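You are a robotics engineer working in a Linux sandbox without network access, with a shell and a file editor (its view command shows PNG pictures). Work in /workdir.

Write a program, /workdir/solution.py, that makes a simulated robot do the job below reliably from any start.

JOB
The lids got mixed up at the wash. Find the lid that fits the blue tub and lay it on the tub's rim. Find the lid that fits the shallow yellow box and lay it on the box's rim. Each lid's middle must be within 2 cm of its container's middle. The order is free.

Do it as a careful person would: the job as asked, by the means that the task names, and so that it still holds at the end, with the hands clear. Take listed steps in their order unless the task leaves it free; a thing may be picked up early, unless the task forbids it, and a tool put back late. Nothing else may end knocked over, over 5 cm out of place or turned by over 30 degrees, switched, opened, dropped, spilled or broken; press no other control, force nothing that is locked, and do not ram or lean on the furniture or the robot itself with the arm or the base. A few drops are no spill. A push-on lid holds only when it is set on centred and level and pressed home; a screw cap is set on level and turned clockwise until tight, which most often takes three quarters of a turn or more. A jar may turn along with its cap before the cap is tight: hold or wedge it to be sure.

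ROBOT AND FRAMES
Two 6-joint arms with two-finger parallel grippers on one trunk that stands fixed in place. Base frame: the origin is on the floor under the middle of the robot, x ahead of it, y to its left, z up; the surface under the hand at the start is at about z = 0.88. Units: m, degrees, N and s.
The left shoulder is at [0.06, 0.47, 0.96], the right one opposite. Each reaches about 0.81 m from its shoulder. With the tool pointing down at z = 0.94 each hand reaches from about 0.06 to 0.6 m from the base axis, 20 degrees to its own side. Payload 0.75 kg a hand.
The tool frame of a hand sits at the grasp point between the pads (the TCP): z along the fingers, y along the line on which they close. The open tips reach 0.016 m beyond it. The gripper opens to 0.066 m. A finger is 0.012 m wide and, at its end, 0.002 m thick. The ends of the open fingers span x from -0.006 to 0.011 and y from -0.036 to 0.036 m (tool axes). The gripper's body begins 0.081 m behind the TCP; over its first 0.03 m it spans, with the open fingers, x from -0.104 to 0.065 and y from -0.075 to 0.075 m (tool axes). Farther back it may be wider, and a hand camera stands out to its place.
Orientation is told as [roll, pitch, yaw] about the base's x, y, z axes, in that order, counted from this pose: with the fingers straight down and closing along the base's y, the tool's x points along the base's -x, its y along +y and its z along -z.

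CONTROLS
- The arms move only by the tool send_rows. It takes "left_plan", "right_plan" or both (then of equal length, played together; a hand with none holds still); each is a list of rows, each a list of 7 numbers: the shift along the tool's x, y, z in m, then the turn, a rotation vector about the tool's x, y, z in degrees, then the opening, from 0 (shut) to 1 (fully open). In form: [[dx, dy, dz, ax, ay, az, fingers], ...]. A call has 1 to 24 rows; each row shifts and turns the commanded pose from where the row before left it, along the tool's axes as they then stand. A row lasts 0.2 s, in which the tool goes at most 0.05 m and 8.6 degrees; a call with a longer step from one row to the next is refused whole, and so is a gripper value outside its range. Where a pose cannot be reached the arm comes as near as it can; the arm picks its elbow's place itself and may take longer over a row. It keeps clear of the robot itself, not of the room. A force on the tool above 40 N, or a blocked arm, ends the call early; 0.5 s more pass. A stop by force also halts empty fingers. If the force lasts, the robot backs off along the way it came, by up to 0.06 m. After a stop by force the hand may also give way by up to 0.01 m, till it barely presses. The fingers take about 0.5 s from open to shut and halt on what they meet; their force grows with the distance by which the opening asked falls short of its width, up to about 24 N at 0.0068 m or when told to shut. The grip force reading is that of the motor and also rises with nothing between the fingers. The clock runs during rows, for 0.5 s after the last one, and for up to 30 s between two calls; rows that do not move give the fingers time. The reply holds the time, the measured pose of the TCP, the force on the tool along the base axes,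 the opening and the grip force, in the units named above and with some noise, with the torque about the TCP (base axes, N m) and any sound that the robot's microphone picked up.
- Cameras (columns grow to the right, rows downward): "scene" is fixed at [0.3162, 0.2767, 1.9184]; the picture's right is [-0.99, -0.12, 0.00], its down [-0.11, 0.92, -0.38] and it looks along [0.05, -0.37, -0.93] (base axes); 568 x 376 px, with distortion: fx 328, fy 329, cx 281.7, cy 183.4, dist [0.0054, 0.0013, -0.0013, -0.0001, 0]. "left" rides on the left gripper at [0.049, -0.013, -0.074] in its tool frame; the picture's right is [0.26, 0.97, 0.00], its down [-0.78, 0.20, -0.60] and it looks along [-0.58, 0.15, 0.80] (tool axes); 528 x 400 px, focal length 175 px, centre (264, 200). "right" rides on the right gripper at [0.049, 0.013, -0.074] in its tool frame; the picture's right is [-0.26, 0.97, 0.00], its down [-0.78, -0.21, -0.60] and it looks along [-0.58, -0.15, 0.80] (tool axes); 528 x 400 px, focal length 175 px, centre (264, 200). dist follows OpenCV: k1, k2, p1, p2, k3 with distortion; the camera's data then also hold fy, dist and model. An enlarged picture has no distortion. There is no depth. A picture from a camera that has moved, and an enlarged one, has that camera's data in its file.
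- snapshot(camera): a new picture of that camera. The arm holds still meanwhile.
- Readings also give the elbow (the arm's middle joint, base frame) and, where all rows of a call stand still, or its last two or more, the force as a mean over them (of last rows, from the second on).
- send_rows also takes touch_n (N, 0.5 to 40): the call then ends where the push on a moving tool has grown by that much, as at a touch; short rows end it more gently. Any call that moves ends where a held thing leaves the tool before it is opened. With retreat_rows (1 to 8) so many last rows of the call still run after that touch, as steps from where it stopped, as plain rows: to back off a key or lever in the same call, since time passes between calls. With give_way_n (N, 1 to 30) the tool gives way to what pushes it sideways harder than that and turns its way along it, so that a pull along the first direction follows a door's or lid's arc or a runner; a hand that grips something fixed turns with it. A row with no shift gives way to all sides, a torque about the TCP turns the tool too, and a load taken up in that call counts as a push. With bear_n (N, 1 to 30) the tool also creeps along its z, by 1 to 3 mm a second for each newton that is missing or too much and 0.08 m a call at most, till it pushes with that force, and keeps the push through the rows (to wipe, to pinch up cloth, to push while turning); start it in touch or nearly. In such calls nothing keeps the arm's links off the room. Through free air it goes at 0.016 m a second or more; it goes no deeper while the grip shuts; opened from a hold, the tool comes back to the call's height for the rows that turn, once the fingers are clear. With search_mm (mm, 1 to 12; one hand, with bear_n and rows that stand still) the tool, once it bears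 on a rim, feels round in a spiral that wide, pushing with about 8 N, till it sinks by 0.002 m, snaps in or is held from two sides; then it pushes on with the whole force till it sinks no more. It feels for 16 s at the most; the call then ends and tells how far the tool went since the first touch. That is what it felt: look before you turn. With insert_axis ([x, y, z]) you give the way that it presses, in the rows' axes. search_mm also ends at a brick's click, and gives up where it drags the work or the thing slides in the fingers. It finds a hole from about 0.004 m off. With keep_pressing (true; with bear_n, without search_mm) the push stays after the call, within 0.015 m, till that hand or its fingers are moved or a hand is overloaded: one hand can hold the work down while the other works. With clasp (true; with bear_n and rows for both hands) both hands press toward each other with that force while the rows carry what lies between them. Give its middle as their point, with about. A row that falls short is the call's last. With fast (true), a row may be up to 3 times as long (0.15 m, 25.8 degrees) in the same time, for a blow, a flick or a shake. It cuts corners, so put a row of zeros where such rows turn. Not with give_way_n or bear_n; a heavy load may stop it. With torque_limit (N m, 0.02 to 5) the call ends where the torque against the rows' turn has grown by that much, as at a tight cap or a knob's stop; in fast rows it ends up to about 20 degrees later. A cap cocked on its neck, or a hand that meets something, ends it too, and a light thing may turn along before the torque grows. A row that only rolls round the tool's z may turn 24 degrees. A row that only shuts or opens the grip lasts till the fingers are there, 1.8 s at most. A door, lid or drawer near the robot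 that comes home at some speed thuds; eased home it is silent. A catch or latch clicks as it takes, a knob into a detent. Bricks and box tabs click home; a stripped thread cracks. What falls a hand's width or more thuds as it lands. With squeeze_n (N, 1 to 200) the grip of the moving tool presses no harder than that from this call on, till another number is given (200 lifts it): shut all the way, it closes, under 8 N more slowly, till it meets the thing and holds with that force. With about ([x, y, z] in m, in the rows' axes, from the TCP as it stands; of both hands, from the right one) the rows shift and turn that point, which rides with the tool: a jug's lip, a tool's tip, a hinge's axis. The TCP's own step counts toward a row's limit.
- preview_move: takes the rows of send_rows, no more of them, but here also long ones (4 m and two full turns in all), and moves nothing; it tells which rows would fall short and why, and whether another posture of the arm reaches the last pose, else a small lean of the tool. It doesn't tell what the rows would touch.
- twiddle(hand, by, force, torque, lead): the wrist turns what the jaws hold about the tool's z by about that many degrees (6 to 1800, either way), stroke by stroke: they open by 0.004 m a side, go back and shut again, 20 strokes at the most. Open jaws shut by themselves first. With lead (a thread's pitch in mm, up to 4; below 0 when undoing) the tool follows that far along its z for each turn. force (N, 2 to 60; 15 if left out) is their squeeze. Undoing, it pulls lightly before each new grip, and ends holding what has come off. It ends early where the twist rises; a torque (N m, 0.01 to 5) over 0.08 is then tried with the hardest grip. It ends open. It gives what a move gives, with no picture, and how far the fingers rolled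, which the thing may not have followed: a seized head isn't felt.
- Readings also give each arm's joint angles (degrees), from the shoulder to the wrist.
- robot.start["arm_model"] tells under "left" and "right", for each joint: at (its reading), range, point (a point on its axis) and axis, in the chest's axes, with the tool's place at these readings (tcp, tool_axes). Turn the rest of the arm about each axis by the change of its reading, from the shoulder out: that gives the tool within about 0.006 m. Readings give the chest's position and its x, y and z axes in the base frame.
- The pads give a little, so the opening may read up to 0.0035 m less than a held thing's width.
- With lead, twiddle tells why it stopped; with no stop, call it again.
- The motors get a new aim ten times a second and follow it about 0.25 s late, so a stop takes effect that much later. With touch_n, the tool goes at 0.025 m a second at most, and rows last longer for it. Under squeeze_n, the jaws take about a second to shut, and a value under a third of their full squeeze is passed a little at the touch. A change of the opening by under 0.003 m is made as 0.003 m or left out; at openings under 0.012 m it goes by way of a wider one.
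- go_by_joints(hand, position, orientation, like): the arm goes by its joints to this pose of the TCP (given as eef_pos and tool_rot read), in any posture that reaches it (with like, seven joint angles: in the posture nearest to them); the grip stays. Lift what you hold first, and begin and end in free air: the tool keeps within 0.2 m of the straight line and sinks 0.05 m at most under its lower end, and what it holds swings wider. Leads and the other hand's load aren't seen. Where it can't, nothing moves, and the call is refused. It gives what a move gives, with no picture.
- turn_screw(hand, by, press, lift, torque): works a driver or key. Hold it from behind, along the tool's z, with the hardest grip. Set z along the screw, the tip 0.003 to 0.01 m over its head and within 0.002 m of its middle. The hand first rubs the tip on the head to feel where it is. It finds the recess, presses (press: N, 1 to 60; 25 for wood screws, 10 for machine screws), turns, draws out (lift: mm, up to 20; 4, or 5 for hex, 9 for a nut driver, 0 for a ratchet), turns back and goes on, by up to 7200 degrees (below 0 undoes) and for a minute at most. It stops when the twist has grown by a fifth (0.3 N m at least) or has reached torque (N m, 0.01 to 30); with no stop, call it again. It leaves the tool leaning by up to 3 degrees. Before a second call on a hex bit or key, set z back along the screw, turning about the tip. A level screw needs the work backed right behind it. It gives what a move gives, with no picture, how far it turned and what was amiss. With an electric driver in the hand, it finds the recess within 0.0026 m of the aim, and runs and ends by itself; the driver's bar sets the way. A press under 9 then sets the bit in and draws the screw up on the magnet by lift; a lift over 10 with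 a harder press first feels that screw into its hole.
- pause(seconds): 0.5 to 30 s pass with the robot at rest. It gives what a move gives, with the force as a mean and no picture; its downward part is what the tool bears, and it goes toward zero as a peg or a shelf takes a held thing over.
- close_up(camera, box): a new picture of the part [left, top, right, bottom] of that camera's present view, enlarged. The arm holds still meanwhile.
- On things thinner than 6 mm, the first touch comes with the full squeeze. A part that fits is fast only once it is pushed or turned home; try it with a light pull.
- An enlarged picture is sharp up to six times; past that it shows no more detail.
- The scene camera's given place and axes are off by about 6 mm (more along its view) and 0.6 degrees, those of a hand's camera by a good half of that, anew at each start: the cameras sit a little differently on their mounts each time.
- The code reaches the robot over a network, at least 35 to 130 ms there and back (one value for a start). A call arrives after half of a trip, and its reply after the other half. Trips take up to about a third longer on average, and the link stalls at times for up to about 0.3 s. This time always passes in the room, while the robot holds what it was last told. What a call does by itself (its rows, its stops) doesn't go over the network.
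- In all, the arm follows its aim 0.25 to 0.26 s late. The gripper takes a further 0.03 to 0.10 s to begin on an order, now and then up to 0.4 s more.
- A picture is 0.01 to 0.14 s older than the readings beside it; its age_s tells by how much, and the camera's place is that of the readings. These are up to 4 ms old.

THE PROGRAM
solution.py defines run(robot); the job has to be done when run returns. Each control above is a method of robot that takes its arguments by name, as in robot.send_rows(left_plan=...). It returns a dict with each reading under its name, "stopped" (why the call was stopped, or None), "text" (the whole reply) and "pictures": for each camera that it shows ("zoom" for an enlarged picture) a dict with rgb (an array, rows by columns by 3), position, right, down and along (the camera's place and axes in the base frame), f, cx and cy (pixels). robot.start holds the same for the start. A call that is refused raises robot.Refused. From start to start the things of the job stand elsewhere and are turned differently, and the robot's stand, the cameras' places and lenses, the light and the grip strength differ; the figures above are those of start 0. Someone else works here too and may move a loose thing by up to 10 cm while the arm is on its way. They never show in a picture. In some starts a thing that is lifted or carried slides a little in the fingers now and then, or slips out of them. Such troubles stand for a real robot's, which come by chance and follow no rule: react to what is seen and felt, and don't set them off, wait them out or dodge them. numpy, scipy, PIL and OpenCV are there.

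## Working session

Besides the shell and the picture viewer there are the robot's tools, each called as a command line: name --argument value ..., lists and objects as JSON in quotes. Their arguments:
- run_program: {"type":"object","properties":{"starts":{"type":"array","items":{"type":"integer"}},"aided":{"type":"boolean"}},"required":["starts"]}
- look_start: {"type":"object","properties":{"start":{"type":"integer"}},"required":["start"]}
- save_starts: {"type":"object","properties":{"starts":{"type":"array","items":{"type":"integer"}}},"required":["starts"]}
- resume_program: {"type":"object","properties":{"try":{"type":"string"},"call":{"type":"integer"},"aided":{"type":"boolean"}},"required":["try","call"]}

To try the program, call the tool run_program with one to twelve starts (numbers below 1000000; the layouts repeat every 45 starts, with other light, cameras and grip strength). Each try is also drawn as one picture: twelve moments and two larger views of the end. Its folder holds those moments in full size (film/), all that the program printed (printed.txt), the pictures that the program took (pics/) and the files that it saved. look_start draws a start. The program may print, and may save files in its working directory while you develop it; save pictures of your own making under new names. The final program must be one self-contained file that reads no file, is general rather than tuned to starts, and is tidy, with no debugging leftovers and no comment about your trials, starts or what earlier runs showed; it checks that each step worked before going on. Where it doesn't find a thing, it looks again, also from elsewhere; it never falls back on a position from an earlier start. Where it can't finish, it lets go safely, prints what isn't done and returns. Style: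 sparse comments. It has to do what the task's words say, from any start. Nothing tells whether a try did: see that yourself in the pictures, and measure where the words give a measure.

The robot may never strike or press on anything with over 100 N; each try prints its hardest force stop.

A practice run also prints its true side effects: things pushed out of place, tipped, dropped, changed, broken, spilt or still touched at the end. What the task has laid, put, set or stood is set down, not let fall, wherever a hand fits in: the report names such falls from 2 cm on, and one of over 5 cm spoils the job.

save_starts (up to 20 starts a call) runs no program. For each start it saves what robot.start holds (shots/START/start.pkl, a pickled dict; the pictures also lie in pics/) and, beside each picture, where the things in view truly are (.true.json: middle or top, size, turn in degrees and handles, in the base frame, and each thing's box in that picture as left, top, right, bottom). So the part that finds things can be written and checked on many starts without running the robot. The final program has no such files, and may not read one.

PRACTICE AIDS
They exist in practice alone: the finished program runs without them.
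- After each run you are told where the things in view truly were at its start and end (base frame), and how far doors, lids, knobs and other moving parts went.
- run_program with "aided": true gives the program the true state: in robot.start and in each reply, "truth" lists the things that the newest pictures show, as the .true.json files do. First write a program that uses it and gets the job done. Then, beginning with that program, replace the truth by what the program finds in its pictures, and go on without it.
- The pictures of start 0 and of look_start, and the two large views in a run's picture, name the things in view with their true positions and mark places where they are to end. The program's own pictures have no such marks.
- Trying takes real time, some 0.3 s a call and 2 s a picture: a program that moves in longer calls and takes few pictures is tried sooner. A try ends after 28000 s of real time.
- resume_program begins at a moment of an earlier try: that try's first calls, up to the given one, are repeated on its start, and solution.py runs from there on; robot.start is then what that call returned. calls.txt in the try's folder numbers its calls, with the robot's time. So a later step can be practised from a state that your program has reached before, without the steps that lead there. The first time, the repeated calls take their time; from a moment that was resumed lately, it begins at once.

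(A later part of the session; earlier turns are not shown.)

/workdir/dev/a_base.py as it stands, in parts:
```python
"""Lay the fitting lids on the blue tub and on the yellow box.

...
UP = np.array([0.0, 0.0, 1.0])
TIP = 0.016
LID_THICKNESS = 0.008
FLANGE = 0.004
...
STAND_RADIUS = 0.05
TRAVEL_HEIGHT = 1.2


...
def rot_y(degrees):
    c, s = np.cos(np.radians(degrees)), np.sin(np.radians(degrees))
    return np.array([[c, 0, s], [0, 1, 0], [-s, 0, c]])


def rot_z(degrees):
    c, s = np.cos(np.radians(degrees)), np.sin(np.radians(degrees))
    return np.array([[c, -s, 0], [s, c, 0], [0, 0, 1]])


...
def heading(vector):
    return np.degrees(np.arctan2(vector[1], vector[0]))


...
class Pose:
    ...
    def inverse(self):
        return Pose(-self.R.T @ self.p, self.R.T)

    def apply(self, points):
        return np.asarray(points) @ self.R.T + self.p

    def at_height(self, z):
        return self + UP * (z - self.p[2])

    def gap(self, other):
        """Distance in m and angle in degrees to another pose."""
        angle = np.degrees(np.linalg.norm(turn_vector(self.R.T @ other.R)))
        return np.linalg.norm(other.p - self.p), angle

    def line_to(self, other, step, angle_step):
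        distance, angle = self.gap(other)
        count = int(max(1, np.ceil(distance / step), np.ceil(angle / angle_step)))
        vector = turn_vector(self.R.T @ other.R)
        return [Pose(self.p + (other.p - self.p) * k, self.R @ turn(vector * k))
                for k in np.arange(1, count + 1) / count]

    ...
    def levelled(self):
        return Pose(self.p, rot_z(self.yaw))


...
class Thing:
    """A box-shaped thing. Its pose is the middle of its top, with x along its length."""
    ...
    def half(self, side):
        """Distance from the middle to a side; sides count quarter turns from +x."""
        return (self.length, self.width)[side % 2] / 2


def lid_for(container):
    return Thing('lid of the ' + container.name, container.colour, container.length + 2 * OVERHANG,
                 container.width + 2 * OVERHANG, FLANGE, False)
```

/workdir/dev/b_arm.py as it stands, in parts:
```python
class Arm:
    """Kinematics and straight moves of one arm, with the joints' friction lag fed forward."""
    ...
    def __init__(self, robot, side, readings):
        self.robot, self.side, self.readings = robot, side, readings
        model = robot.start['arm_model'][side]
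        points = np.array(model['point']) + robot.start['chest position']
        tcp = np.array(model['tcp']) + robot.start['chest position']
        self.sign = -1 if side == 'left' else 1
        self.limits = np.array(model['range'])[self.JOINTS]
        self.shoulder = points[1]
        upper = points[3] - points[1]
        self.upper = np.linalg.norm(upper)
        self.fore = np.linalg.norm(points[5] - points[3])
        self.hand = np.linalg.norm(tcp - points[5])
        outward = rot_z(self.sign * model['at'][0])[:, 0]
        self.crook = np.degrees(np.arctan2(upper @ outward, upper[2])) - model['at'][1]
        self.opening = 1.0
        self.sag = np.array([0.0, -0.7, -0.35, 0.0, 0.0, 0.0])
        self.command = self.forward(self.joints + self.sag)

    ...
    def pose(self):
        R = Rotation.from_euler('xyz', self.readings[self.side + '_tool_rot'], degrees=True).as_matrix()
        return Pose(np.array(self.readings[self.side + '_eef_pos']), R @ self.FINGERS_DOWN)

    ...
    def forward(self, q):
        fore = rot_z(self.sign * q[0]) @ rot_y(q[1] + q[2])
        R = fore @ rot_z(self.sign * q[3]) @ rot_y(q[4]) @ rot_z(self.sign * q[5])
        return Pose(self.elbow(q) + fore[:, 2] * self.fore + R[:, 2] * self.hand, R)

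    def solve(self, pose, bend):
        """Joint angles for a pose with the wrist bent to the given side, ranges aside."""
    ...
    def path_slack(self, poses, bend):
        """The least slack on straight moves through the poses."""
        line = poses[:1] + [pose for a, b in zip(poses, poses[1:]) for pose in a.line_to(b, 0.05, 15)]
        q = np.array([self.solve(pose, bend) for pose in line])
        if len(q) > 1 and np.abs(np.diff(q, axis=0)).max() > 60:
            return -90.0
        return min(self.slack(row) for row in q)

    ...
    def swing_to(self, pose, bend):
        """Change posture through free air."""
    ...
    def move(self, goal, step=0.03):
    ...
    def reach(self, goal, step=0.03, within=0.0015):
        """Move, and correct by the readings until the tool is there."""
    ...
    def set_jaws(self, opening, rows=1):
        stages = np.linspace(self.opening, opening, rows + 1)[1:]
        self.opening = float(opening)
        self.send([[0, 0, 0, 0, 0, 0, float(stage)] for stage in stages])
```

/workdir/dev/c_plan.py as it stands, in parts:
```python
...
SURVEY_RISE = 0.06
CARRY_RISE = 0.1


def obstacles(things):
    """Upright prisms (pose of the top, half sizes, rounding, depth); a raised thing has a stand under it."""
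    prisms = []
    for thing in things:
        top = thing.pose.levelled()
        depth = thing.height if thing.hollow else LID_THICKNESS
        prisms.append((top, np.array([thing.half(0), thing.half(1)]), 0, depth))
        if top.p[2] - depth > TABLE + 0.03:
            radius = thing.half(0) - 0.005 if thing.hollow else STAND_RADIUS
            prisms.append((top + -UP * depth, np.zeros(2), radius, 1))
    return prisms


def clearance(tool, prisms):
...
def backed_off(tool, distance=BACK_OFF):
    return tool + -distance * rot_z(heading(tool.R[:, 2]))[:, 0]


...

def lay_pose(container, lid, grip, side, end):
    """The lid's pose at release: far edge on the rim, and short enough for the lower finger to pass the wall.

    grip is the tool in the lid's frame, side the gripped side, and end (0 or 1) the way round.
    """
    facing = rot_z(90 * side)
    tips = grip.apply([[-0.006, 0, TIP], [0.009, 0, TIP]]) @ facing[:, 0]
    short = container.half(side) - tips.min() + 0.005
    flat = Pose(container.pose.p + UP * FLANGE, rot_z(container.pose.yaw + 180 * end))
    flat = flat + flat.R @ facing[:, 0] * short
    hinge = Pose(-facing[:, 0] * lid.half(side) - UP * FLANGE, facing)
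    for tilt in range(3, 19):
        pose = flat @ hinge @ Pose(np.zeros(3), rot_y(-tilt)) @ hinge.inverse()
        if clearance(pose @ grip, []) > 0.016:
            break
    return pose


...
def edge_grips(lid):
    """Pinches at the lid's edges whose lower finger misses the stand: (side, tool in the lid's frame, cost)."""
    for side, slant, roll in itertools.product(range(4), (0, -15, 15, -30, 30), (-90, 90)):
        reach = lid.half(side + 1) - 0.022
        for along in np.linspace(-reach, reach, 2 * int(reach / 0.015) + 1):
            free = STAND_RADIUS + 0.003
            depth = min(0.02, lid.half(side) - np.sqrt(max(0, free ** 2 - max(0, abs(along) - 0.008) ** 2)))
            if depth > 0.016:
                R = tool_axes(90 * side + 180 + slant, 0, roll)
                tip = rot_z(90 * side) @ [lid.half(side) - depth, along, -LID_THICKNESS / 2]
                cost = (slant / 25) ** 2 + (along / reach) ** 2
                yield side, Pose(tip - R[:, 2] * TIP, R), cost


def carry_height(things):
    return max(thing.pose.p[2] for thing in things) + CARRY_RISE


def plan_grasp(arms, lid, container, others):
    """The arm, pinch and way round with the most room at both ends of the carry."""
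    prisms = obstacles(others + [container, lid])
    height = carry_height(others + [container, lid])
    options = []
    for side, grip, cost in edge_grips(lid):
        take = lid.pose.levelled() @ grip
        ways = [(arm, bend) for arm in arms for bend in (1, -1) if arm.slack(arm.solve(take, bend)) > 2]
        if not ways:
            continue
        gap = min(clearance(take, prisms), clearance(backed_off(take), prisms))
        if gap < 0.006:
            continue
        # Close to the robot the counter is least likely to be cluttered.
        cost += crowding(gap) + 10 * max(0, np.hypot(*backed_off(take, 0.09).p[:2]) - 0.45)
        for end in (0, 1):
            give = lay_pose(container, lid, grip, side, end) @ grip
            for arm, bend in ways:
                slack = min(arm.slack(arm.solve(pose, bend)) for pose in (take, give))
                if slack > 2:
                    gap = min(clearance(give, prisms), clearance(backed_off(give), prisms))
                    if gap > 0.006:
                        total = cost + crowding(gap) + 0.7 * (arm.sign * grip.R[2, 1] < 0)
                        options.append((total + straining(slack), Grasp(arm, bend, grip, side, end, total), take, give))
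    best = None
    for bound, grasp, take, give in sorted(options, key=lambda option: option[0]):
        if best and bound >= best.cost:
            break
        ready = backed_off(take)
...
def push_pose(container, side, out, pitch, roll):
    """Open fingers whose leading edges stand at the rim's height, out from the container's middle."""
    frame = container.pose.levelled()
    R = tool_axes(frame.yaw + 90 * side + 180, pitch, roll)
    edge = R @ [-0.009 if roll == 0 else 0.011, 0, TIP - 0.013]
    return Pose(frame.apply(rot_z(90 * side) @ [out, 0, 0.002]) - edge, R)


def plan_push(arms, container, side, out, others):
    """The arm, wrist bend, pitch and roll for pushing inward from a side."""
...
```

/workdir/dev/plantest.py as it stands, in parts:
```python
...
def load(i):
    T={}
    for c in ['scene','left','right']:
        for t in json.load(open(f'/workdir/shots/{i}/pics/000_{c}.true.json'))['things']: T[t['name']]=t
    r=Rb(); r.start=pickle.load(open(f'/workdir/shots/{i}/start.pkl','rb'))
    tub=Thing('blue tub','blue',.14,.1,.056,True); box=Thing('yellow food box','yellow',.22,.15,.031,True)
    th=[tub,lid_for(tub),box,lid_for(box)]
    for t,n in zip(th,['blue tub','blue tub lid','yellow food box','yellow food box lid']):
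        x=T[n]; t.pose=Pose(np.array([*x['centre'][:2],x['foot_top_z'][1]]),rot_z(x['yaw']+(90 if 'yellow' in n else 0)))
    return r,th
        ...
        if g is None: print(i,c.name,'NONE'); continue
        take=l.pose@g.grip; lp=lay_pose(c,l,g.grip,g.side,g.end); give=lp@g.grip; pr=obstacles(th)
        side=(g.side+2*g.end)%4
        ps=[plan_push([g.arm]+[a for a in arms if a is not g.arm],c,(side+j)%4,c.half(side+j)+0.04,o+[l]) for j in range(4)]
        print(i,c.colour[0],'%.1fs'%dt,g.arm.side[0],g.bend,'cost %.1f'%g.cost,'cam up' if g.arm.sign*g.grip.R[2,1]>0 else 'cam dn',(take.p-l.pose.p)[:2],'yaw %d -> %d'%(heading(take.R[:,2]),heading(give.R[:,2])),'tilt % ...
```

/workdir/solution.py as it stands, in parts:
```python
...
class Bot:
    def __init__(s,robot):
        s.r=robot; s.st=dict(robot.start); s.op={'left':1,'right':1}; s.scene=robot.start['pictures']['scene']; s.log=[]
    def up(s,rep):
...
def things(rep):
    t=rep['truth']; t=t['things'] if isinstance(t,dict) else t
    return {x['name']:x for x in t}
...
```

```bash
cd /workdir; python3 - <<'EOF'
import re
s=open('dev/c_plan.py').read()
s=s.replace('''def obstacles(things):
    """Upright prisms (pose of the top, half sizes, rounding, depth); a raised thing has a stand under it."""
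    prisms = []
    for thing in things:
        top = thing.pose.levelled()
        depth = thing.height if thing.hollow else LID_THICKNESS
        prisms.append((top, np.array([thing.half(0), thing.half(1)]), 0, depth))
''','''def obstacles(things, lifted=None):
    """Upright prisms (pose of the top, half sizes, rounding, depth); a raised thing has a stand under it."""
    prisms = []
    for thing in things:
        top = thing.pose.levelled()
        depth = thing.height if thing.hollow else LID_THICKNESS
        if thing is not lifted:
            prisms.append((top, np.array([thing.half(0), thing.half(1)]), 0, depth))
''')
s=s.replace('''    prisms = obstacles(others + [container, lid])
    height''','''    prisms = obstacles(others + [container, lid])
    later = obstacles(others + [container, lid], lifted=lid)
    height''')
s=s.replace("min(clearance(give, prisms), clearance(backed_off(give), prisms))","min(clearance(give, later), clearance(backed_off(give), later))")
open('dev/c_plan.py','w').write(s)
s=open('dev/b_arm.py').read()
s=s.replace("a.line_to(b, 0.05, 15)","a.line_to(b, 0.03, 6)")
open('dev/b_arm.py','w').write(s)
s=open('dev/plantest.py').read()
s=s.replace("clearance(give,pr))","clearance(give,obstacles(th,l)))")
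open('dev/plantest.py','w').write(s)
EOF
python3 dev/plantest.py | cut -c1-130
cat > tmp/t.py <<'EOF'
__name__='x'
exec(open('/workdir/dev/plantest.py').read())
r,th=load(1); rd=dict(r.start); arm=Arm(r,'left',rd); c,l=th[:2]
for side,grip,cost in edge_grips(l):
    take=l.pose@grip
    if abs(heading(take.R[:,2])+90)<1 and take.p[0]>0.45:
        for end in (0,1):
            give=lay_pose(c,l,grip,side,end)@grip
            if abs(heading(give.R[:,2]))<40:
                ready=backed_off(take);height=1.122
                path = [ready.at_height(TRAVEL_HEIGHT), ready, take, take.at_height(height), give.at_height(height), give,backed_off(give), backed_off(give).at_height(TRAVEL_HEIGHT)]
                for a,b in zip(path,path[1:]): print(arm.solve(b,-1).round(),arm.path_slack([a,b],-1))
        break
EOF
python3 tmp/t.py
```

```text
0 b 0.1s l 1 cost 2.9 cam dn [-0.069 -0.015] yaw 0 -> 20 tilt 9 gap 0.045 0.016 [('l', 60, 0), None, None, None]
0 y 0.5s r -1 cost 7.0 cam up [-0.068 -0.071] yaw 59 -> -30 tilt 3 gap 0.027 0.047 [('r', 60, 0), None, None, None]
1 b 0.2s l -1 cost 4.8 cam up [-0.05   0.048] yaw -90 -> -3 tilt 11 gap 0.040 0.017 [('l', 60, 0), ('r', 72, 0), None, None]
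1 y 0.3s r 1 cost 6.2 cam up [-0.079  0.072] yaw -75 -> 15 tilt 3 gap 0.020 0.043 [('r', 60, 0), None, None, None]
2 b 0.2s l -1 cost 5.0 cam up [-0.054  0.048] yaw -75 -> 0 tilt 12 gap 0.041 0.019 [('l', 60, 180), ('r', 60, 180), None, None]
2 y 0.5s r -1 cost 7.0 cam up [-0.068 -0.071] yaw 59 -> -30 tilt 3 gap 0.027 0.047 [('r', 60, 0), None, None, None]
3 b 0.2s l 1 cost 4.1 cam dn [-0.066 -0.023] yaw 30 -> -43 tilt 10 gap 0.034 0.017 [('l', 85, 180), ('r', 60, 0), None, None]
3 y 0.4s r 1 cost 6.2 cam up [-0.079  0.072] yaw -75 -> 15 tilt 3 gap 0.020 0.043 [('r', 60, 0), None, None, None]
4 b 0.2s l 1 cost 3.8 cam dn [-0.067 -0.008] yaw 30 -> -39 tilt 10 gap 0.033 0.017 [None, ('r', 60, 0), ('r', 72, 0), None]
4 y 0.5s r -1 cost 10.9 cam dn [ 0.082 -0.071] yaw 59 -> -30 tilt 3 gap 0.025 0.022 [('r', 60, 0), None, None, None]
5 b 0.2s l -1 cost 6.0 cam up [-0.046  0.048] yaw -105 -> -15 tilt 12 gap 0.030 0.019 [('r', 60, 0), None, None, None]
5 y 0.4s r -1 cost 10.9 cam dn [ 0.082 -0.071] yaw 59 -> -30 tilt 3 gap 0.025 0.022 [('r', 60, 0), None, None, None]
6 b 0.2s l -1 cost 3.6 cam up [-0.068  0.019] yaw -15 -> 12 tilt 10 gap 0.040 0.019 [('r', 60, 0), None, None, None]
6 y 0.5s r -1 cost 7.9 cam up [-0.068 -0.071] yaw 59 -> -30 tilt 3 gap 0.027 0.047 [('r', 60, 0), None, None, None]
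7 b 0.1s l 1 cost 2.2 cam dn [-0.068 -0.004] yaw 15 -> -35 tilt 10 gap 0.040 0.019 [('l', 85, 0), ('r', 60, 0), None, None]
7 y 0.4s r -1 cost 10.9 cam dn [ 0.082 -0.071] yaw 59 -> -30 tilt 3 gap 0.025 0.022 [('r', 60, 0), None, None, None]
8 b 0.2s l -1 cost 4.8 cam up [-0.05   0.048] yaw -90 -> -10 tilt 11 gap 0.040 0.017 [('l', 60, 0), None, None, None]
8 y 0.4s r 1 cost 6.2 cam up [-0.079  0.072] yaw -75 -> 15 tilt 3 gap 0.020 0.043 [('r', 60, 0), None, None, None]
9 b 0.1s l -1 cost 2.2 cam up [-0.069 -0.015] yaw 0 -> -7 tilt 9 gap 0.045 0.016 [('l', 60, 0), ('r', 72, 180), None, ('l', 85, 18
9 y 0.5s r -1 cost 7.3 cam up [-0.068 -0.071] yaw 59 -> -30 tilt 3 gap 0.027 0.038 [('r', 60, 0), None, None, None]
10 b 0.2s l -1 cost 10.4 cam up [0.042 0.046] yaw -60 -> -10 tilt 12 gap 0.010 0.016 [('l', 60, 0), ('r', 60, 0), None, ('l', 85, 
10 y 0.4s r -1 cost 5.9 cam up [-0.004 -0.072] yaw 75 -> -15 tilt 3 gap 0.031 0.028 [('r', 60, 0), None, None, None]
11 b 0.2s l -1 cost 4.2 cam up [-0.054  0.048] yaw -75 -> -23 tilt 12 gap 0.041 0.019 [None, ('r', 60, 0), None, None]
11 y 0.4s r -1 cost 10.9 cam dn [ 0.082 -0.071] yaw 59 -> -30 tilt 3 gap 0.025 0.022 [('r', 60, 0), None, None, None]
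12 b 0.2s l -1 cost 4.6 cam up [-0.067 -0.026] yaw -15 -> 13 tilt 10 gap 0.040 0.019 [('l', 60, 180), None, None, None]
12 y 0.5s r -1 cost 7.0 cam up [-0.068 -0.071] yaw 59 -> -30 tilt 3 gap 0.027 0.047 [('r', 60, 0), None, None, None]
13 b 0.1s l -1 cost 1.9 cam up [-0.068 -0.004] yaw 15 -> -41 tilt 10 gap 0.037 0.019 [None, ('r', 60, 0), None, None]
13 y 0.4s r -1 cost 8.0 cam up [-0.053  0.071] yaw -60 -> 30 tilt 3 gap 0.017 0.018 [('r', 60, 0), None, None, None]
14 b 0.2s l -1 cost 5.6 cam up [-0.05   0.048] yaw -90 -> 7 tilt 11 gap 0.040 0.017 [('l', 60, 0), ('r', 60, 0), None, None]
14 y 0.4s r 1 cost 6.2 cam up [-0.079  0.072] yaw -75 -> 15 tilt 3 gap 0.020 0.043 [('r', 60, 0), None, None, None]
15 b 0.2s l -1 cost 4.6 cam up [-0.067 -0.026] yaw -15 -> 3 tilt 10 gap 0.040 0.019 [('r', 60, 0), None, None, ('l', 85, 0)]
15 y 0.6s r -1 cost 7.9 cam up [-0.068 -0.071] yaw 59 -> -30 tilt 3 gap 0.027 0.026 [('r', 60, 0), None, None, None]
16 b 0.1s l -1 cost 2.2 cam up [-0.069 -0.015] yaw 0 -> -5 tilt 9 gap 0.045 0.016 [('l', 60, 0), ('r', 60, 0), None, ('l', 85, 0)]
16 y 0.6s r -1 cost 7.9 cam up [-0.068 -0.071] yaw 59 -> -30 tilt 3 gap 0.027 0.025 [('r', 60, 0), None, None, None]
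17 b 0.2s l 1 cost 2.4 cam dn [-0.069  0.   ] yaw 0 -> 15 tilt 9 gap 0.045 0.016 [('l', 60, 0), None, None, None]
17 y 0.4s r 1 cost 6.2 cam up [-0.079  0.072] yaw -75 -> 15 tilt 3 gap 0.020 0.043 [('r', 60, 0), None, None, None]
18 b 0.2s l -1 cost 3.8 cam dn [-0.069  0.   ] yaw 0 -> -63 tilt 9 gap 0.045 0.016 [None, ('r', 60, 0), None, None]
18 y 0.4s r -1 cost 8.0 cam up [-0.053  0.071] yaw -60 -> 30 tilt 3 gap 0.017 0.018 [('r', 60, 0), None, None, None]
19 b 0.2s r -1 cost 4.5 cam up [-0.054 -0.048] yaw 75 -> 2 tilt 12 gap 0.041 0.019 [('r', 60, 0), None, None, None]
19 y 0.5s r -1 cost 10.9 cam dn [ 0.082 -0.071] yaw 59 -> -30 tilt 3 gap 0.025 0.022 [('r', 60, 0), None, None, None]
[ -5.  26. 105. -93. -94. 139.] 3.350952680029309
[  0.  26. 105. -90. -90. 139.] 10.978517297519602
[  0.  14.  98. -90. -90. 158.] 15.207171033335186
[ 83.  14.  91.  98. -78.  13.] 10.37128032504626
[ 83.  29. 103.  92. -76.  41.] 26.927216996845402
[ 89.  28. 105.  95. -80.  42.] 25.42451296859727
[ 89.  11.  80. 101. -86.   0.] 19.226192230428353
```

```bash
cd /workdir; python3 - <<'EOF'
s=open('dev/c_plan.py').read()
s=s.replace('''def lay_pose(''','''def tipped(pose, downhill, hinge, degrees):
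    """The pose tilted toward a heading of its own frame, about a line through its point hinge."""
    axis = Pose(hinge, rot_z(downhill))
    return pose @ axis @ Pose(np.zeros(3), rot_y(degrees)) @ axis.inverse()


def take_pose(lid, grip):
    """The tool's pose for the pinch. The lid gets tipped on its stand, which keeps the hand's rail high."""
    inward = grip.R[:, 2]
    lever = STAND_RADIUS - grip.p @ inward
    tilt = min(8, np.degrees(0.015 / lever))
    return tipped(lid.pose.levelled(), heading(inward), inward * STAND_RADIUS - UP * LID_THICKNESS, tilt) @ grip


def lay_pose(''')
s=s.replace('''    facing = rot_z(90 * side)
    tips = grip.apply([[-0.006, 0, TIP], [0.009, 0, TIP]]) @ facing[:, 0]
''','''    outward = rot_z(90 * side)[:, 0]
    tips = grip.apply([[-0.006, 0, TIP], [0.009, 0, TIP]]) @ outward
''')
s=s.replace('''    flat = flat + flat.R @ facing[:, 0] * short
    hinge = Pose(-facing[:, 0] * lid.half(side) - UP * FLANGE, facing)
    for tilt in range(3, 19):
        pose = flat @ hinge @ Pose(np.zeros(3), rot_y(-tilt)) @ hinge.inverse()
''','''    flat = flat + flat.R @ outward * short
    for tilt in range(3, 19):
        pose = tipped(flat, 90 * side + 180, -outward * lid.half(side) - UP * FLANGE, tilt)
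''')
s=s.replace("(0, -15, 15, -30, 30)","range(-30, 31, 10)")
s=s.replace("take = lid.pose.levelled() @ grip","take = take_pose(lid, grip)")
s=s.replace("path = [ready.at_height(TRAVEL_HEIGHT), ready,","path = [ready.at_height(height + SWING_RISE), ready,")
s=s.replace("backed_off(give).at_height(TRAVEL_HEIGHT)]","backed_off(give).at_height(height + SWING_RISE)]")
s=s.replace("CARRY_RISE = 0.1\n","CARRY_RISE = 0.1\nSWING_RISE = 0.045\n")
open('dev/c_plan.py','w').write(s)
s=open('dev/a_base.py').read()
s=s.replace("TRAVEL_HEIGHT = 1.2\n","")
open('dev/a_base.py','w').write(s)
s=open('dev/plantest.py').read()
s=s.replace("take=l.pose@g.grip","take=take_pose(l,g.grip)")
open('dev/plantest.py','w').write(s)
EOF
python3 dev/plantest.py | cut -c1-110
cat > dev/aided.py <<'EOF'
import pickle
np.set_printoptions(precision=4,suppress=True,linewidth=160)
def project(c,P):
    d=np.atleast_2d(P)-c['position']; z=d@c['along']
    return np.stack([c['cx']+c['f']*(d@c['right'])/z,c['cy']+c.get('fy',c['f'])*(d@c['down'])/z],-1)
class Job:
    def __init__(s,robot):
        s.robot=robot; s.rd=dict(robot.start); s.arms=[Arm(robot,h,s.rd) for h in('left','right')]
        tub=Thing('blue tub','blue',.14,.1,.056,True); box=Thing('yellow food box','yellow',.22,.15,.031,True)
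        s.things=[tub,lid_for(tub),box,lid_for(box)]; s.scene=robot.start['pictures']['scene']; s.log=[]; s.T={}
        s.truth(robot.start)
    def truth(s,rep):
        for x in rep['truth']: s.T[x['name']]=x
        for t,n in zip(s.things,['blue tub','blue tub lid','yellow food box','yellow food box lid']):
            x=s.T[n]; t.true=x
            new=Pose(np.array([*x['centre'][:2],x['centre'][2]+x['size'][2]/2]),rot_z(x['yaw']+(90 if 'yellow' in n else 0)))
            if t.pose is not None and t.hollow and new.gap(t.pose)[0]>0.008: print('MOVED',n,t.pose.p,new.p,t.pose.yaw,new.yaw,s.rd['t'])
            t.pose=new
    def keep(s,rep,c,tag):
        s.truth(rep); pic=dict(rep['pictures'][c]); pic['rgb']=cv2.imencode('.png',pic['rgb'])[1]
        s.log.append(dict(tag=tag,pic=pic,truth=dict(s.T),seen=[x['name'] for x in rep['truth']],rd={k:v for k,v in s.rd.items() if k.startswith(('left_','right_'))}))
    def zoom(s,t,tag,m=0.045):
        uv=project(s.scene,t.pose.apply([[a*(t.half(0)+m),b*(t.half(1)+m),0] for a in(-1,1) for b in(-1,1)]))
        H,W=s.scene['rgb'].shape[:2]
        b=np.clip([*uv.min(0),*uv.max(0)],0,[W,H,W,H])
        s.keep(s.robot.close_up(camera='scene',box=[int(x) for x in b]),'zoom',t.colour+' '+tag)
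    def snap(s,c,tag): s.keep(s.robot.snapshot(camera=c),c,tag)
    def park(s,arm):
        arm.swing_to(arm.forward(np.array([-35,-45,105,0,70,0.])),1)
    def say(s,tag,lid,c):
        d=c.pose.inverse()@lid.pose
        print(tag,'t',s.rd['t'],'lid',lid.true['centre'],'tilt',lid.true['tilt'],'rel mm',(d.p*1000).round(),'yaw',round((d.yaw+90)%180-90))
    def cover(s,c,lid):
        others=[t for t in s.things if t is not c and t is not lid]
        s.zoom(lid,'lid'); s.zoom(c,'pot')
        g=plan_grasp(s.arms,lid,c,others); arm=g.arm; h=carry_height(s.things)
        take=take_pose(lid,g.grip); ready=backed_off(take); s.log.append(dict(tag=c.colour+' plan',arm=arm.side,grip=(g.grip.p,g.grip.R),side=g.side))
        print('==',c.name,arm.side,g.bend,'grip',g.grip.p,'yaw',heading(take.R[:,2]))
        arm.swing_to(ready.at_height(h+SWING_RISE),g.bend)
        arm.reach(ready+UP*SURVEY_RISE); s.snap(arm.side,c.colour+' survey')
        take=take_pose(lid,g.grip); ready=backed_off(take)
        arm.reach(ready); s.snap(arm.side,c.colour+' ready')
        arm.reach(take,0.01); s.snap(arm.side,c.colour+' take')
        arm.set_jaws(0.1,4); arm.set_jaws(0); print('width',arm.width)
        arm.move(take+UP*0.02,0.01); arm.reach(take.at_height(h))
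        s.zoom(replace(lid,pose=arm.pose@g.grip.inverse()),'held'); s.snap(arm.side,c.colour+' heldcam')
        exp=arm.pose@g.grip.inverse(); print('held: true-expected',((lid.pose.p-exp.p)*1000).round(1),'yaw',round((lid.pose.yaw-exp.yaw+90)%180-90,1),'tilt',lid.true['tilt'],round(exp.tilt,1),'w',arm.width)
        goal=lay_pose(c,lid,g.grip,g.side,g.end)
        arm.reach((goal@g.grip).at_height(h))
        for up in (0.04,0.012,0):
            goal=lay_pose(c,lid,g.grip,g.side,g.end)
            if up==0.04: arm.reach(goal@g.grip+UP*up)
            else:
                exp=arm.pose@g.grip.inverse(); dy=(exp.yaw-lid.pose.yaw+90)%180-90
                print('   err',((lid.pose.p-exp.p)*1000).round(1),round(-dy,1),'tilt',lid.true['tilt'],round(exp.tilt,1),'w',arm.width)
                tgt=Pose(goal.p+exp.p-lid.pose.p+UP*up,rot_z(dy)@goal.R)@g.grip
                arm.reach(tgt,0.01)
            s.zoom(c,'over%d'%(up*1000),0.055)
            if up==0.012: s.snap(arm.side,c.colour+' overcam')
        s.say('down',lid,c)
        arm.set_jaws(0.55 if goal.tilt<5 else 1,5)
        arm.move(backed_off(arm.pose),0.01); arm.move(arm.pose.at_height(h+SWING_RISE)); arm.set_jaws(1)
        s.zoom(c,'laid',0.055); s.say('laid',lid,c)
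        side=(g.side+2*g.end)%4; d=c.pose.inverse()@lid.pose
        out=lid.half(side)+d.p@rot_z(90*side)[:,0]
        parm,bend,pitch,roll=plan_push([arm]+[a for a in s.arms if a is not arm],c,side,out+0.02,others)
        print('push',parm.side,bend,pitch,roll)
        if parm is not arm: s.park(arm)
        start=push_pose(c,side,out+0.02,pitch,roll)
        parm.swing_to(start.at_height(max(start.p[2]+0.12,h)),bend); parm.reach(start); s.snap(parm.side,c.colour+' pushcam')
        parm.move(push_pose(c,side,lid.half(side),pitch,roll),0.005); s.zoom(c,'pushing',0.055); s.say('pushed',lid,c)
        parm.move(start,0.015); parm.move(start.at_height(max(start.p[2]+0.12,h))); s.park(parm)
        s.zoom(c,'done',0.055); s.say('done',lid,c)
def run(robot):
    j=Job(robot)
    try:
        for a in j.arms: j.park(a)
        j.snap('scene','overview')
        j.cover(*j.things[:2]); j.cover(*j.things[2:])
    finally:
        pickle.dump(j.log,open('log.pkl','wb'))
EOF
cat dev/a_base.py dev/b_arm.py dev/c_plan.py dev/aided.py > solution.py
```

```text
0 b 0.2s l 1 cost 2.7 cam dn [-0.068  0.   ] yaw 0 -> 20 tilt 9 gap 0.038 0.016 [('l', 60, 0), None, None, Non
0 y 0.4s r 1 cost 4.3 cam up [-0.065  0.071] yaw -70 -> 20 tilt 3 gap 0.023 0.036 [('r', 60, 0), None, None, N
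1 b 0.3s l -1 cost 6.5 cam up [0.05  0.047] yaw -90 -> -3 tilt 11 gap 0.038 0.017 [('l', 60, 0), ('r', 72, 0),
1 y 0.3s r 1 cost 3.9 cam up [-0.065  0.071] yaw -70 -> 20 tilt 3 gap 0.023 0.036 [('r', 60, 0), None, None, N
2 b 0.3s l -1 cost 7.4 cam up [0.05  0.047] yaw -90 -> -15 tilt 11 gap 0.038 0.017 [('l', 60, 180), ('r', 60, 
2 y 0.4s r 1 cost 4.3 cam up [-0.065  0.071] yaw -70 -> 20 tilt 3 gap 0.023 0.036 [('r', 60, 0), None, None, N
3 b 0.2s l -1 cost 4.5 cam dn [-0.067 -0.018] yaw 10 -> -63 tilt 10 gap 0.034 0.020 [('l', 85, 180), ('r', 60,
3 y 0.3s r 1 cost 3.9 cam up [-0.065  0.071] yaw -70 -> 20 tilt 3 gap 0.023 0.036 [('r', 60, 0), None, None, N
4 b 0.3s l -1 cost 4.1 cam up [-0.067 -0.005] yaw 20 -> -49 tilt 10 gap 0.029 0.019 [None, ('r', 60, 0), ('r',
4 y 0.3s r 1 cost 4.1 cam up [-0.093  0.072] yaw -80 -> 10 tilt 3 gap 0.034 0.050 [('r', 60, 0), None, None, N
5 b 0.3s l -1 cost 5.7 cam up [-0.047  0.047] yaw -100 -> -10 tilt 11 gap 0.035 0.016 [('r', 60, 0), None, Non
5 y 0.3s r 1 cost 4.1 cam up [-0.093  0.072] yaw -80 -> 10 tilt 3 gap 0.034 0.050 [('r', 60, 0), None, None, N
6 b 0.2s l -1 cost 2.5 cam up [-0.067  0.005] yaw -20 -> 7 tilt 10 gap 0.029 0.019 [('r', 60, 0), None, None, 
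6 y 0.4s r 1 cost 4.7 cam up [-0.093  0.072] yaw -80 -> 10 tilt 3 gap 0.034 0.050 [('r', 60, 0), None, None, N
7 b 0.2s l 1 cost 2.3 cam dn [-0.067 -0.018] yaw 10 -> -40 tilt 10 gap 0.034 0.020 [('l', 85, 0), ('r', 60, 0)
7 y 0.3s r 1 cost 4.2 cam up [-0.093  0.072] yaw -80 -> 10 tilt 3 gap 0.034 0.050 [('r', 60, 0), None, None, N
8 b 0.3s l -1 cost 5.6 cam up [-0.053  0.047] yaw -80 -> 0 tilt 11 gap 0.034 0.016 [('l', 60, 0), None, None, 
8 y 0.3s r 1 cost 3.9 cam up [-0.065  0.071] yaw -70 -> 20 tilt 3 gap 0.023 0.036 [('r', 60, 0), None, None, N
9 b 0.2s l -1 cost 1.5 cam up [-0.067 -0.003] yaw 10 -> 3 tilt 10 gap 0.035 0.020 [('l', 60, 0), ('r', 72, 180
9 y 0.4s r 1 cost 4.3 cam up [-0.065  0.071] yaw -70 -> 20 tilt 3 gap 0.023 0.036 [('r', 60, 0), None, None, N
10 blue tub NONE
10 y 0.6s r -1 cost 4.6 cam up [-0.02  -0.071] yaw 70 -> -20 tilt 3 gap 0.027 0.032 [('r', 60, 0), None, None,
11 b 0.3s l -1 cost 5.6 cam up [-0.053  0.047] yaw -80 -> -28 tilt 11 gap 0.034 0.016 [None, ('r', 60, 0), Non
11 y 0.3s r 1 cost 4.1 cam up [-0.093  0.072] yaw -80 -> 10 tilt 3 gap 0.034 0.050 [('r', 60, 0), None, None, 
12 b 0.2s l 1 cost 3.3 cam dn [-0.067 -0.012] yaw -9 -> 18 tilt 10 gap 0.034 0.020 [('l', 60, 180), None, None
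12 y 0.4s r 1 cost 4.3 cam up [-0.065  0.071] yaw -70 -> 20 tilt 3 gap 0.023 0.036 [('r', 60, 0), None, None, 
13 b 0.2s l -1 cost 2.5 cam up [-0.067 -0.005] yaw 20 -> -36 tilt 10 gap 0.029 0.019 [None, ('r', 60, 0), None
13 y 0.3s r 1 cost 4.7 cam up [-0.078  0.072] yaw -80 -> 10 tilt 3 gap 0.021 0.047 [('r', 60, 0), None, None, 
14 b 0.3s l -1 cost 5.8 cam dn [-0.066 -0.02 ] yaw 20 -> -61 tilt 10 gap 0.029 0.019 [None, ('l', 60, 0), ('r'
14 y 0.3s r 1 cost 3.9 cam up [-0.065  0.071] yaw -70 -> 20 tilt 3 gap 0.023 0.036 [('r', 60, 0), None, None, 
15 b 0.2s l -1 cost 2.9 cam up [-0.067  0.003] yaw -9 -> 8 tilt 10 gap 0.035 0.020 [('r', 60, 0), None, None, 
15 y 0.4s r 1 cost 4.3 cam up [-0.065  0.071] yaw -70 -> 20 tilt 3 gap 0.023 0.036 [('r', 60, 0), None, None, 
16 b 0.2s l 1 cost 2.0 cam dn [-0.067 -0.003] yaw 10 -> 5 tilt 10 gap 0.035 0.020 [('l', 60, 0), ('r', 60, 0),
16 y 0.4s r 1 cost 4.3 cam up [-0.065  0.071] yaw -70 -> 20 tilt 3 gap 0.023 0.036 [('r', 60, 0), None, None, 
17 b 0.2s l -1 cost 1.5 cam up [-0.067  0.003] yaw -9 -> 5 tilt 10 gap 0.035 0.020 [('l', 60, 0), None, None, 
17 y 0.3s r 1 cost 3.9 cam up [-0.065  0.071] yaw -70 -> 20 tilt 3 gap 0.023 0.036 [('r', 60, 0), None, None, 
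18 b 0.3s l -1 cost 3.1 cam up [-0.066 -0.02 ] yaw 20 -> -42 tilt 10 gap 0.029 0.019 [None, ('r', 60, 0), None
18 y 0.3s r 1 cost 4.7 cam up [-0.078  0.072] yaw -80 -> 10 tilt 3 gap 0.021 0.047 [('r', 60, 0), None, None, 
19 blue tub NONE
19 y 0.3s r 1 cost 4.1 cam up [-0.093  0.072] yaw -80 -> 10 tilt 3 gap 0.034 0.050 [('r', 60, 0), None, None, 
```

run_program --starts '[1]' --aided true

```text
start 1: the program crashed; ended at 31 s after 26 calls; force stops 0; side effects: blue tub lid is still touched; picture: runs/007_start1/film.png
truly, at the start (base frame, m): blue tub lid middle [0.42, 0.22, 1.009], turned -180.0 degrees; blue tub middle [0.37, -0.01, 0.908], turned 87.0 degrees; yellow food box lid middle [0.48, -0.45, 1.009], turned 90.0 degrees; yellow food box middle [0.56, -0.22, 1.006], turned 180.0 degrees; sugar pot middle [0.42, 0.22, 0.942], turned 90.0 degrees; mixing bowl middle [0.56, -0.22, 0.935], turned 90.0 degrees; measuring cup middle [0.48, -0.45, 0.943], turned 90.0 degrees; calculator equals key middle [0.62, 0.087, 0.899], slid to -0.0 (shut 0.0, open 0.002); calculator divide key middle [0.625, 0.11, 0.899], slid to -0.0 (shut 0.0, open 0.002); mug middle [0.617, 0.216, 0.936], turned -85.0 degrees; calculator zero key middle [0.63, 0.134, 0.899], slid to -0.0 (shut 0.0, open 0.002); calculator plus key middle [0.643, 0.082, 0.899], slid to -0.0 (shut 0.0, open 0.002); calculator clear key middle [0.635, 0.157, 0.899], slid to -0.0 (shut 0.0, open 0.002); calculator three key middle [0.648, 0.106, 0.899], slid to -0.0 (shut 0.0, open 0.002); calculator two key middle [0.653, 0.129, 0.899], slid to -0.0 (shut 0.0, open 0.002)
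truly, at the end (base frame, m): blue tub lid middle [0.411, 0.114, 1.116], turned -144.0 degrees; blue tub middle [0.37, -0.01, 0.908], turned 87.0 degrees; yellow food box lid middle [0.48, -0.45, 1.009], turned 90.0 degrees; yellow food box middle [0.56, -0.22, 1.006], turned 180.0 degrees; sugar pot middle [0.42, 0.22, 0.942], turned 90.0 degrees; sugar pot lid middle [0.398, -0.65, 0.915], turned 90.0 degrees; mug middle [0.617, 0.216, 0.936], turned -85.0 degrees; calculator equals key middle [0.62, 0.087, 0.899], slid to -0.0 (shut 0.0, open 0.002); calculator divide key middle [0.625, 0.11, 0.899], slid to -0.0 (shut 0.0, open 0.002); calculator zero key middle [0.63, 0.134, 0.899], slid to -0.0 (shut 0.0, open 0.002); calculator clear key middle [0.635, 0.157, 0.899], slid to -0.0 (shut 0.0, open 0.002); calculator plus key middle [0.643, 0.082, 0.899], slid to -0.0 (shut 0.0, open 0.002); calculator three key middle [0.648, 0.106, 0.899], slid to -0.0 (shut 0.0, open 0.002); calculator two key middle [0.653, 0.129, 0.899], slid to -0.0 (shut 0.0, open 0.002); calculator one key middle [0.658, 0.152, 0.899], slid to -0.0 (shut 0.0, open 0.002); measuring cup middle [0.48, -0.45, 0.943], turned 90.0 degrees
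truly, parts that move: calculator equals key slides from 0 (shut) to 2 (open) mm: -0 at the start, -0 to -0 on the way, -0 at the end; calculator divide key slides from 0 (shut) to 2 (open) mm: -0 at the start, -0 to -0 on the way, -0 at the end; calculator zero key slides from 0 (shut) to 2 (open) mm: -0 at the start, -0 to -0 on the way, -0 at the end; calculator plus key slides from 0 (shut) to 2 (open) mm: -0 at the start, -0 to -0 on the way, -0 at the end; calculator clear key slides from 0 (shut) to 2 (open) mm: -0 at the start, -0 to -0 on the way, -0 at the end; calculator three key slides from 0 (shut) to 2 (open) mm: -0 at the start, -0 to -0 on the way, -0 at the end; calculator two key slides from 0 (shut) to 2 (open) mm: -0 at the start, -0 to -0 on the way, -0 at the end; calculator one key slides from 0 (shut) to 2 (open) mm: -0 at the start, -0 to -0 on the way, -0 at the end
== blue tub left -1 grip [ 0.05   -0.0483 -0.004 ] yaw -90.00000000000001
width 0.0077
held: true-expected [-3.7 -1.7  5.8] yaw -2.0 tilt 7 8.4 w 0.0077
Traceback (most recent call last):
  File "solution.py", line 499, in run
    j.cover(*j.things[:2]); j.cover(*j.things[2:])
    ~~~~~~~^^^^^^^^^^^^^^^
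  File "solution.py", line 469, in cover
    arm.reach((goal@g.grip).at_height(h))
    ~~~~~~~~~^^^^^^^^^^^^^^^^^^^^^^^^^^^^
  File "solution.py", line 238, in reach
    self.move(goal, step)
    ~~~~~~~~~^^^^^^^^^^^^
  File "solution.py", line 230, in move
    self.send(rows)
    ~~~~~~~~~^^^^^^
  File "solution.py", line 214, in send
    self.note(self.robot.send_rows(**{self.side + '_plan': rows[first:first + 24]}))
    ~~~~~~~~~^^^^^^^^^^^^^^^^^^^^^^^^^^^^^^^^^^^^^^^^^^^^^^^^^^^^^^^^^^^^^^^^^^^^^^^
  File "solution.py", line 199, in note
    raise Trouble(f"the {self.side} arm stopped: {reply['stopped'] or 'out of reach'}")
<run_path>.Trouble: the left arm stopped: out of reach
```

```bash
cd /workdir; python3 - <<'EOF'
s=open('dev/aided.py').read()
s=s.replace("def run(robot):\n",'''_note=Arm.note
def note(self,reply):
    if reply['stopped'] or any('out of reach' in key for key in reply): print('NOTE',reply['stopped'],[(k,v) for k,v in reply.items() if 'reach' in k],reply[self.side+'_joint angles'],reply[self.side+'_eef_pos'],'cmd',self.solve(self.command,self.bend),'sag',self.sag)
    _note(self,reply)
Arm.note=note
def run(robot):
''')
open('dev/aided.py','w').write(s)
EOF
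cat dev/a_base.py dev/b_arm.py dev/c_plan.py dev/aided.py > solution.py; cat runs/007_start1/calls.txt | tr '\n' ';'
cat > tmp/t.py <<'EOF'
__name__='x'
exec(open('/workdir/dev/plantest.py').read())
r,th=load(1); rd=dict(r.start); arm=Arm(r,'left',rd); c,l=th[:2]
g=plan_grasp([arm],l,c,th[2:]); take=take_pose(l,g.grip); give=lay_pose(c,l,g.grip,g.side,g.end)@g.grip
for p in take.at_height(1.122).line_to(give.at_height(1.122),0.03,6): print(p.p,arm.solve(p,g.bend).round())
EOF
python3 tmp/t.py
```

```text
1 2.6 s go_by_joints;2 5.0 s go_by_joints;3 5.0 s snapshot;4 5.1 s close_up;5 5.2 s close_up;6 9.9 s go_by_joints;7 11.1 s send_rows;8 11.8 s send_rows;9 12.6 s send_rows;10 12.6 s snapshot;11 13.8 s send_rows;12 13.8 s snapshot;13 15.2 s send_rows;14 16.0 s send_rows;15 16.7 s send_rows;16 17.5 s send_rows;17 18.2 s send_rows;18 18.2 s snapshot;19 19.9 s send_rows;20 25.4 s send_rows;21 26.6 s send_rows;22 27.7 s send_rows;23 28.5 s send_rows;24 28.5 s close_up;25 28.6 s snapshot;26 30.9 s send_rows;[0.459 0.252 1.122] [  3.   7. 102. -95. -79. 162.]
[0.448 0.237 1.122] [  6.   2. 109. -92. -70. 161.]
[0.437 0.222 1.122] [ 11.  -3. 115. -88. -61. 160.]
[0.426 0.207 1.122] [ 16.  -7. 119. -83. -51. 159.]
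[0.415 0.192 1.122] [ 22. -11. 123. -77. -40. 157.]
[0.403 0.178 1.122] [ 29. -14. 126. -67. -28. 151.]
[0.392 0.163 1.122] [ 38. -15. 127. -45. -17. 132.]
[0.381 0.148 1.122] [ 46. -15. 127.  12. -12.  80.]
[0.37  0.133 1.122] [ 54. -14. 125.  56. -20.  39.]
[0.359 0.118 1.122] [ 62. -11. 122.  73. -31.  26.]
[0.348 0.103 1.122] [ 68.  -7. 118.  82. -42.  21.]
[0.337 0.088 1.122] [ 73.  -3. 113.  87. -52.  18.]
[0.326 0.073 1.122] [ 78.   2. 107.  92. -61.  16.]
[0.315 0.058 1.122] [ 81.   8. 100.  95. -70.  15.]
[0.304 0.044 1.122] [ 83.  14.  91.  98. -78.  13.]
```

run_program --starts '[1]' --aided true

```text
start 1: the program ran to its end; ended at 118 s after 110 calls; force stops 0; side effects: none; picture: runs/008_start1/film.png
truly, at the start (base frame, m): blue tub lid middle [0.42, 0.22, 1.009], turned -180.0 degrees; blue tub middle [0.37, -0.01, 0.908], turned 87.0 degrees; yellow food box lid middle [0.48, -0.45, 1.009], turned 90.0 degrees; yellow food box middle [0.56, -0.22, 1.006], turned 180.0 degrees; sugar pot middle [0.42, 0.22, 0.942], turned 90.0 degrees; mixing bowl middle [0.56, -0.22, 0.935], turned 90.0 degrees; measuring cup middle [0.48, -0.45, 0.943], turned 90.0 degrees; calculator equals key middle [0.62, 0.087, 0.899], slid to -0.0 (shut 0.0, open 0.002); calculator divide key middle [0.625, 0.11, 0.899], slid to -0.0 (shut 0.0, open 0.002); mug middle [0.617, 0.216, 0.936], turned -85.0 degrees; calculator zero key middle [0.63, 0.134, 0.899], slid to -0.0 (shut 0.0, open 0.002); calculator plus key middle [0.643, 0.082, 0.899], slid to -0.0 (shut 0.0, open 0.002); calculator clear key middle [0.635, 0.157, 0.899], slid to -0.0 (shut 0.0, open 0.002); calculator three key middle [0.648, 0.106, 0.899], slid to -0.0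 (shut 0.0, open 0.002); calculator two key middle [0.653, 0.129, 0.899], slid to -0.0 (shut 0.0, open 0.002)
truly, at the end (base frame, m): blue tub lid middle [0.366, -0.008, 0.938], turned -93.0 degrees; blue tub middle [0.37, -0.01, 0.908], turned 87.0 degrees; yellow food box lid middle [0.559, -0.222, 1.024], turned 177.0 degrees; yellow food box middle [0.562, -0.22, 1.006], turned 180.0 degrees; sugar pot lid middle [0.398, -0.65, 0.915], turned 90.0 degrees; measuring cup middle [0.48, -0.45, 0.943], turned 90.0 degrees
truly, parts that move: calculator equals key slides from 0 (shut) to 2 (open) mm: -0 at the start, -0 to -0 on the way, -0 at the end; calculator divide key slides from 0 (shut) to 2 (open) mm: -0 at the start, -0 to -0 on the way, -0 at the end; calculator zero key slides from 0 (shut) to 2 (open) mm: -0 at the start, -0 to -0 on the way, -0 at the end; calculator plus key slides from 0 (shut) to 2 (open) mm: -0 at the start, -0 to -0 on the way, -0 at the end; calculator clear key slides from 0 (shut) to 2 (open) mm: -0 at the start, -0 to -0 on the way, -0 at the end; calculator three key slides from 0 (shut) to 2 (open) mm: -0 at the start, -0 to -0 on the way, -0 at the end; calculator two key slides from 0 (shut) to 2 (open) mm: -0 at the start, -0 to -0 on the way, -0 at the end; calculator one key slides from 0 (shut) to 2 (open) mm: -0 at the start, -0 to -0 on the way, -0 at the end
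== blue tub left -1 grip [ 0.05   -0.0483 -0.004 ] yaw -90.00000000000001
width 0.0077
held: true-expected [-1.  -1.2  5.8] yaw -1.2 tilt 7 7.8 w 0.0077
   err [ 7.7  8.1 -3.2] -3.9 tilt 11 10.9 w 0.0077
   err [ 7.5  9.  -3.8] -4.0 tilt 11 10.9 w 0.0077
down t 44.3 lid [0.35, -0.008, 0.945] tilt 10 rel mm [ 1. 20. 13.] yaw 0
laid t 50.5 lid [0.349, -0.008, 0.939] tilt 3 rel mm [ 1. 21.  7.] yaw 0
push left 1 60 0
pushed t 60.8 lid [0.366, -0.008, 0.938] tilt 2 rel mm [2. 4. 6.] yaw 0
done t 66.9 lid [0.366, -0.008, 0.938] tilt 2 rel mm [2. 4. 6.] yaw 0
== yellow food box right 1 grip [ 0.0655 -0.072  -0.004 ] yaw -70.00000000000004
width 0.0077
held: true-expected [-0.8 -0.9  2.3] yaw -1.0 tilt 8 6.3 w 0.0077
   err [ 2.2 -4.6 11.6] 0.9 tilt 4 2.7 w 0.0077
   err [ 2.7 -4.1 11.7] 0.9 tilt 5 2.8 w 0.0077
down t 100.1 lid [0.535, -0.219, 1.025] tilt 1 rel mm [ -1. -25.   7.] yaw 0
laid t 106.0 lid [0.535, -0.219, 1.024] tilt 2 rel mm [ -1. -25.   6.] yaw 0
push right 1 60 0
pushed t 112.8 lid [0.559, -0.222, 1.024] tilt 2 rel mm [ 2. -3.  6.] yaw -3
done t 117.8 lid [0.559, -0.222, 1.024] tilt 2 rel mm [ 2. -3.  6.] yaw -3
```

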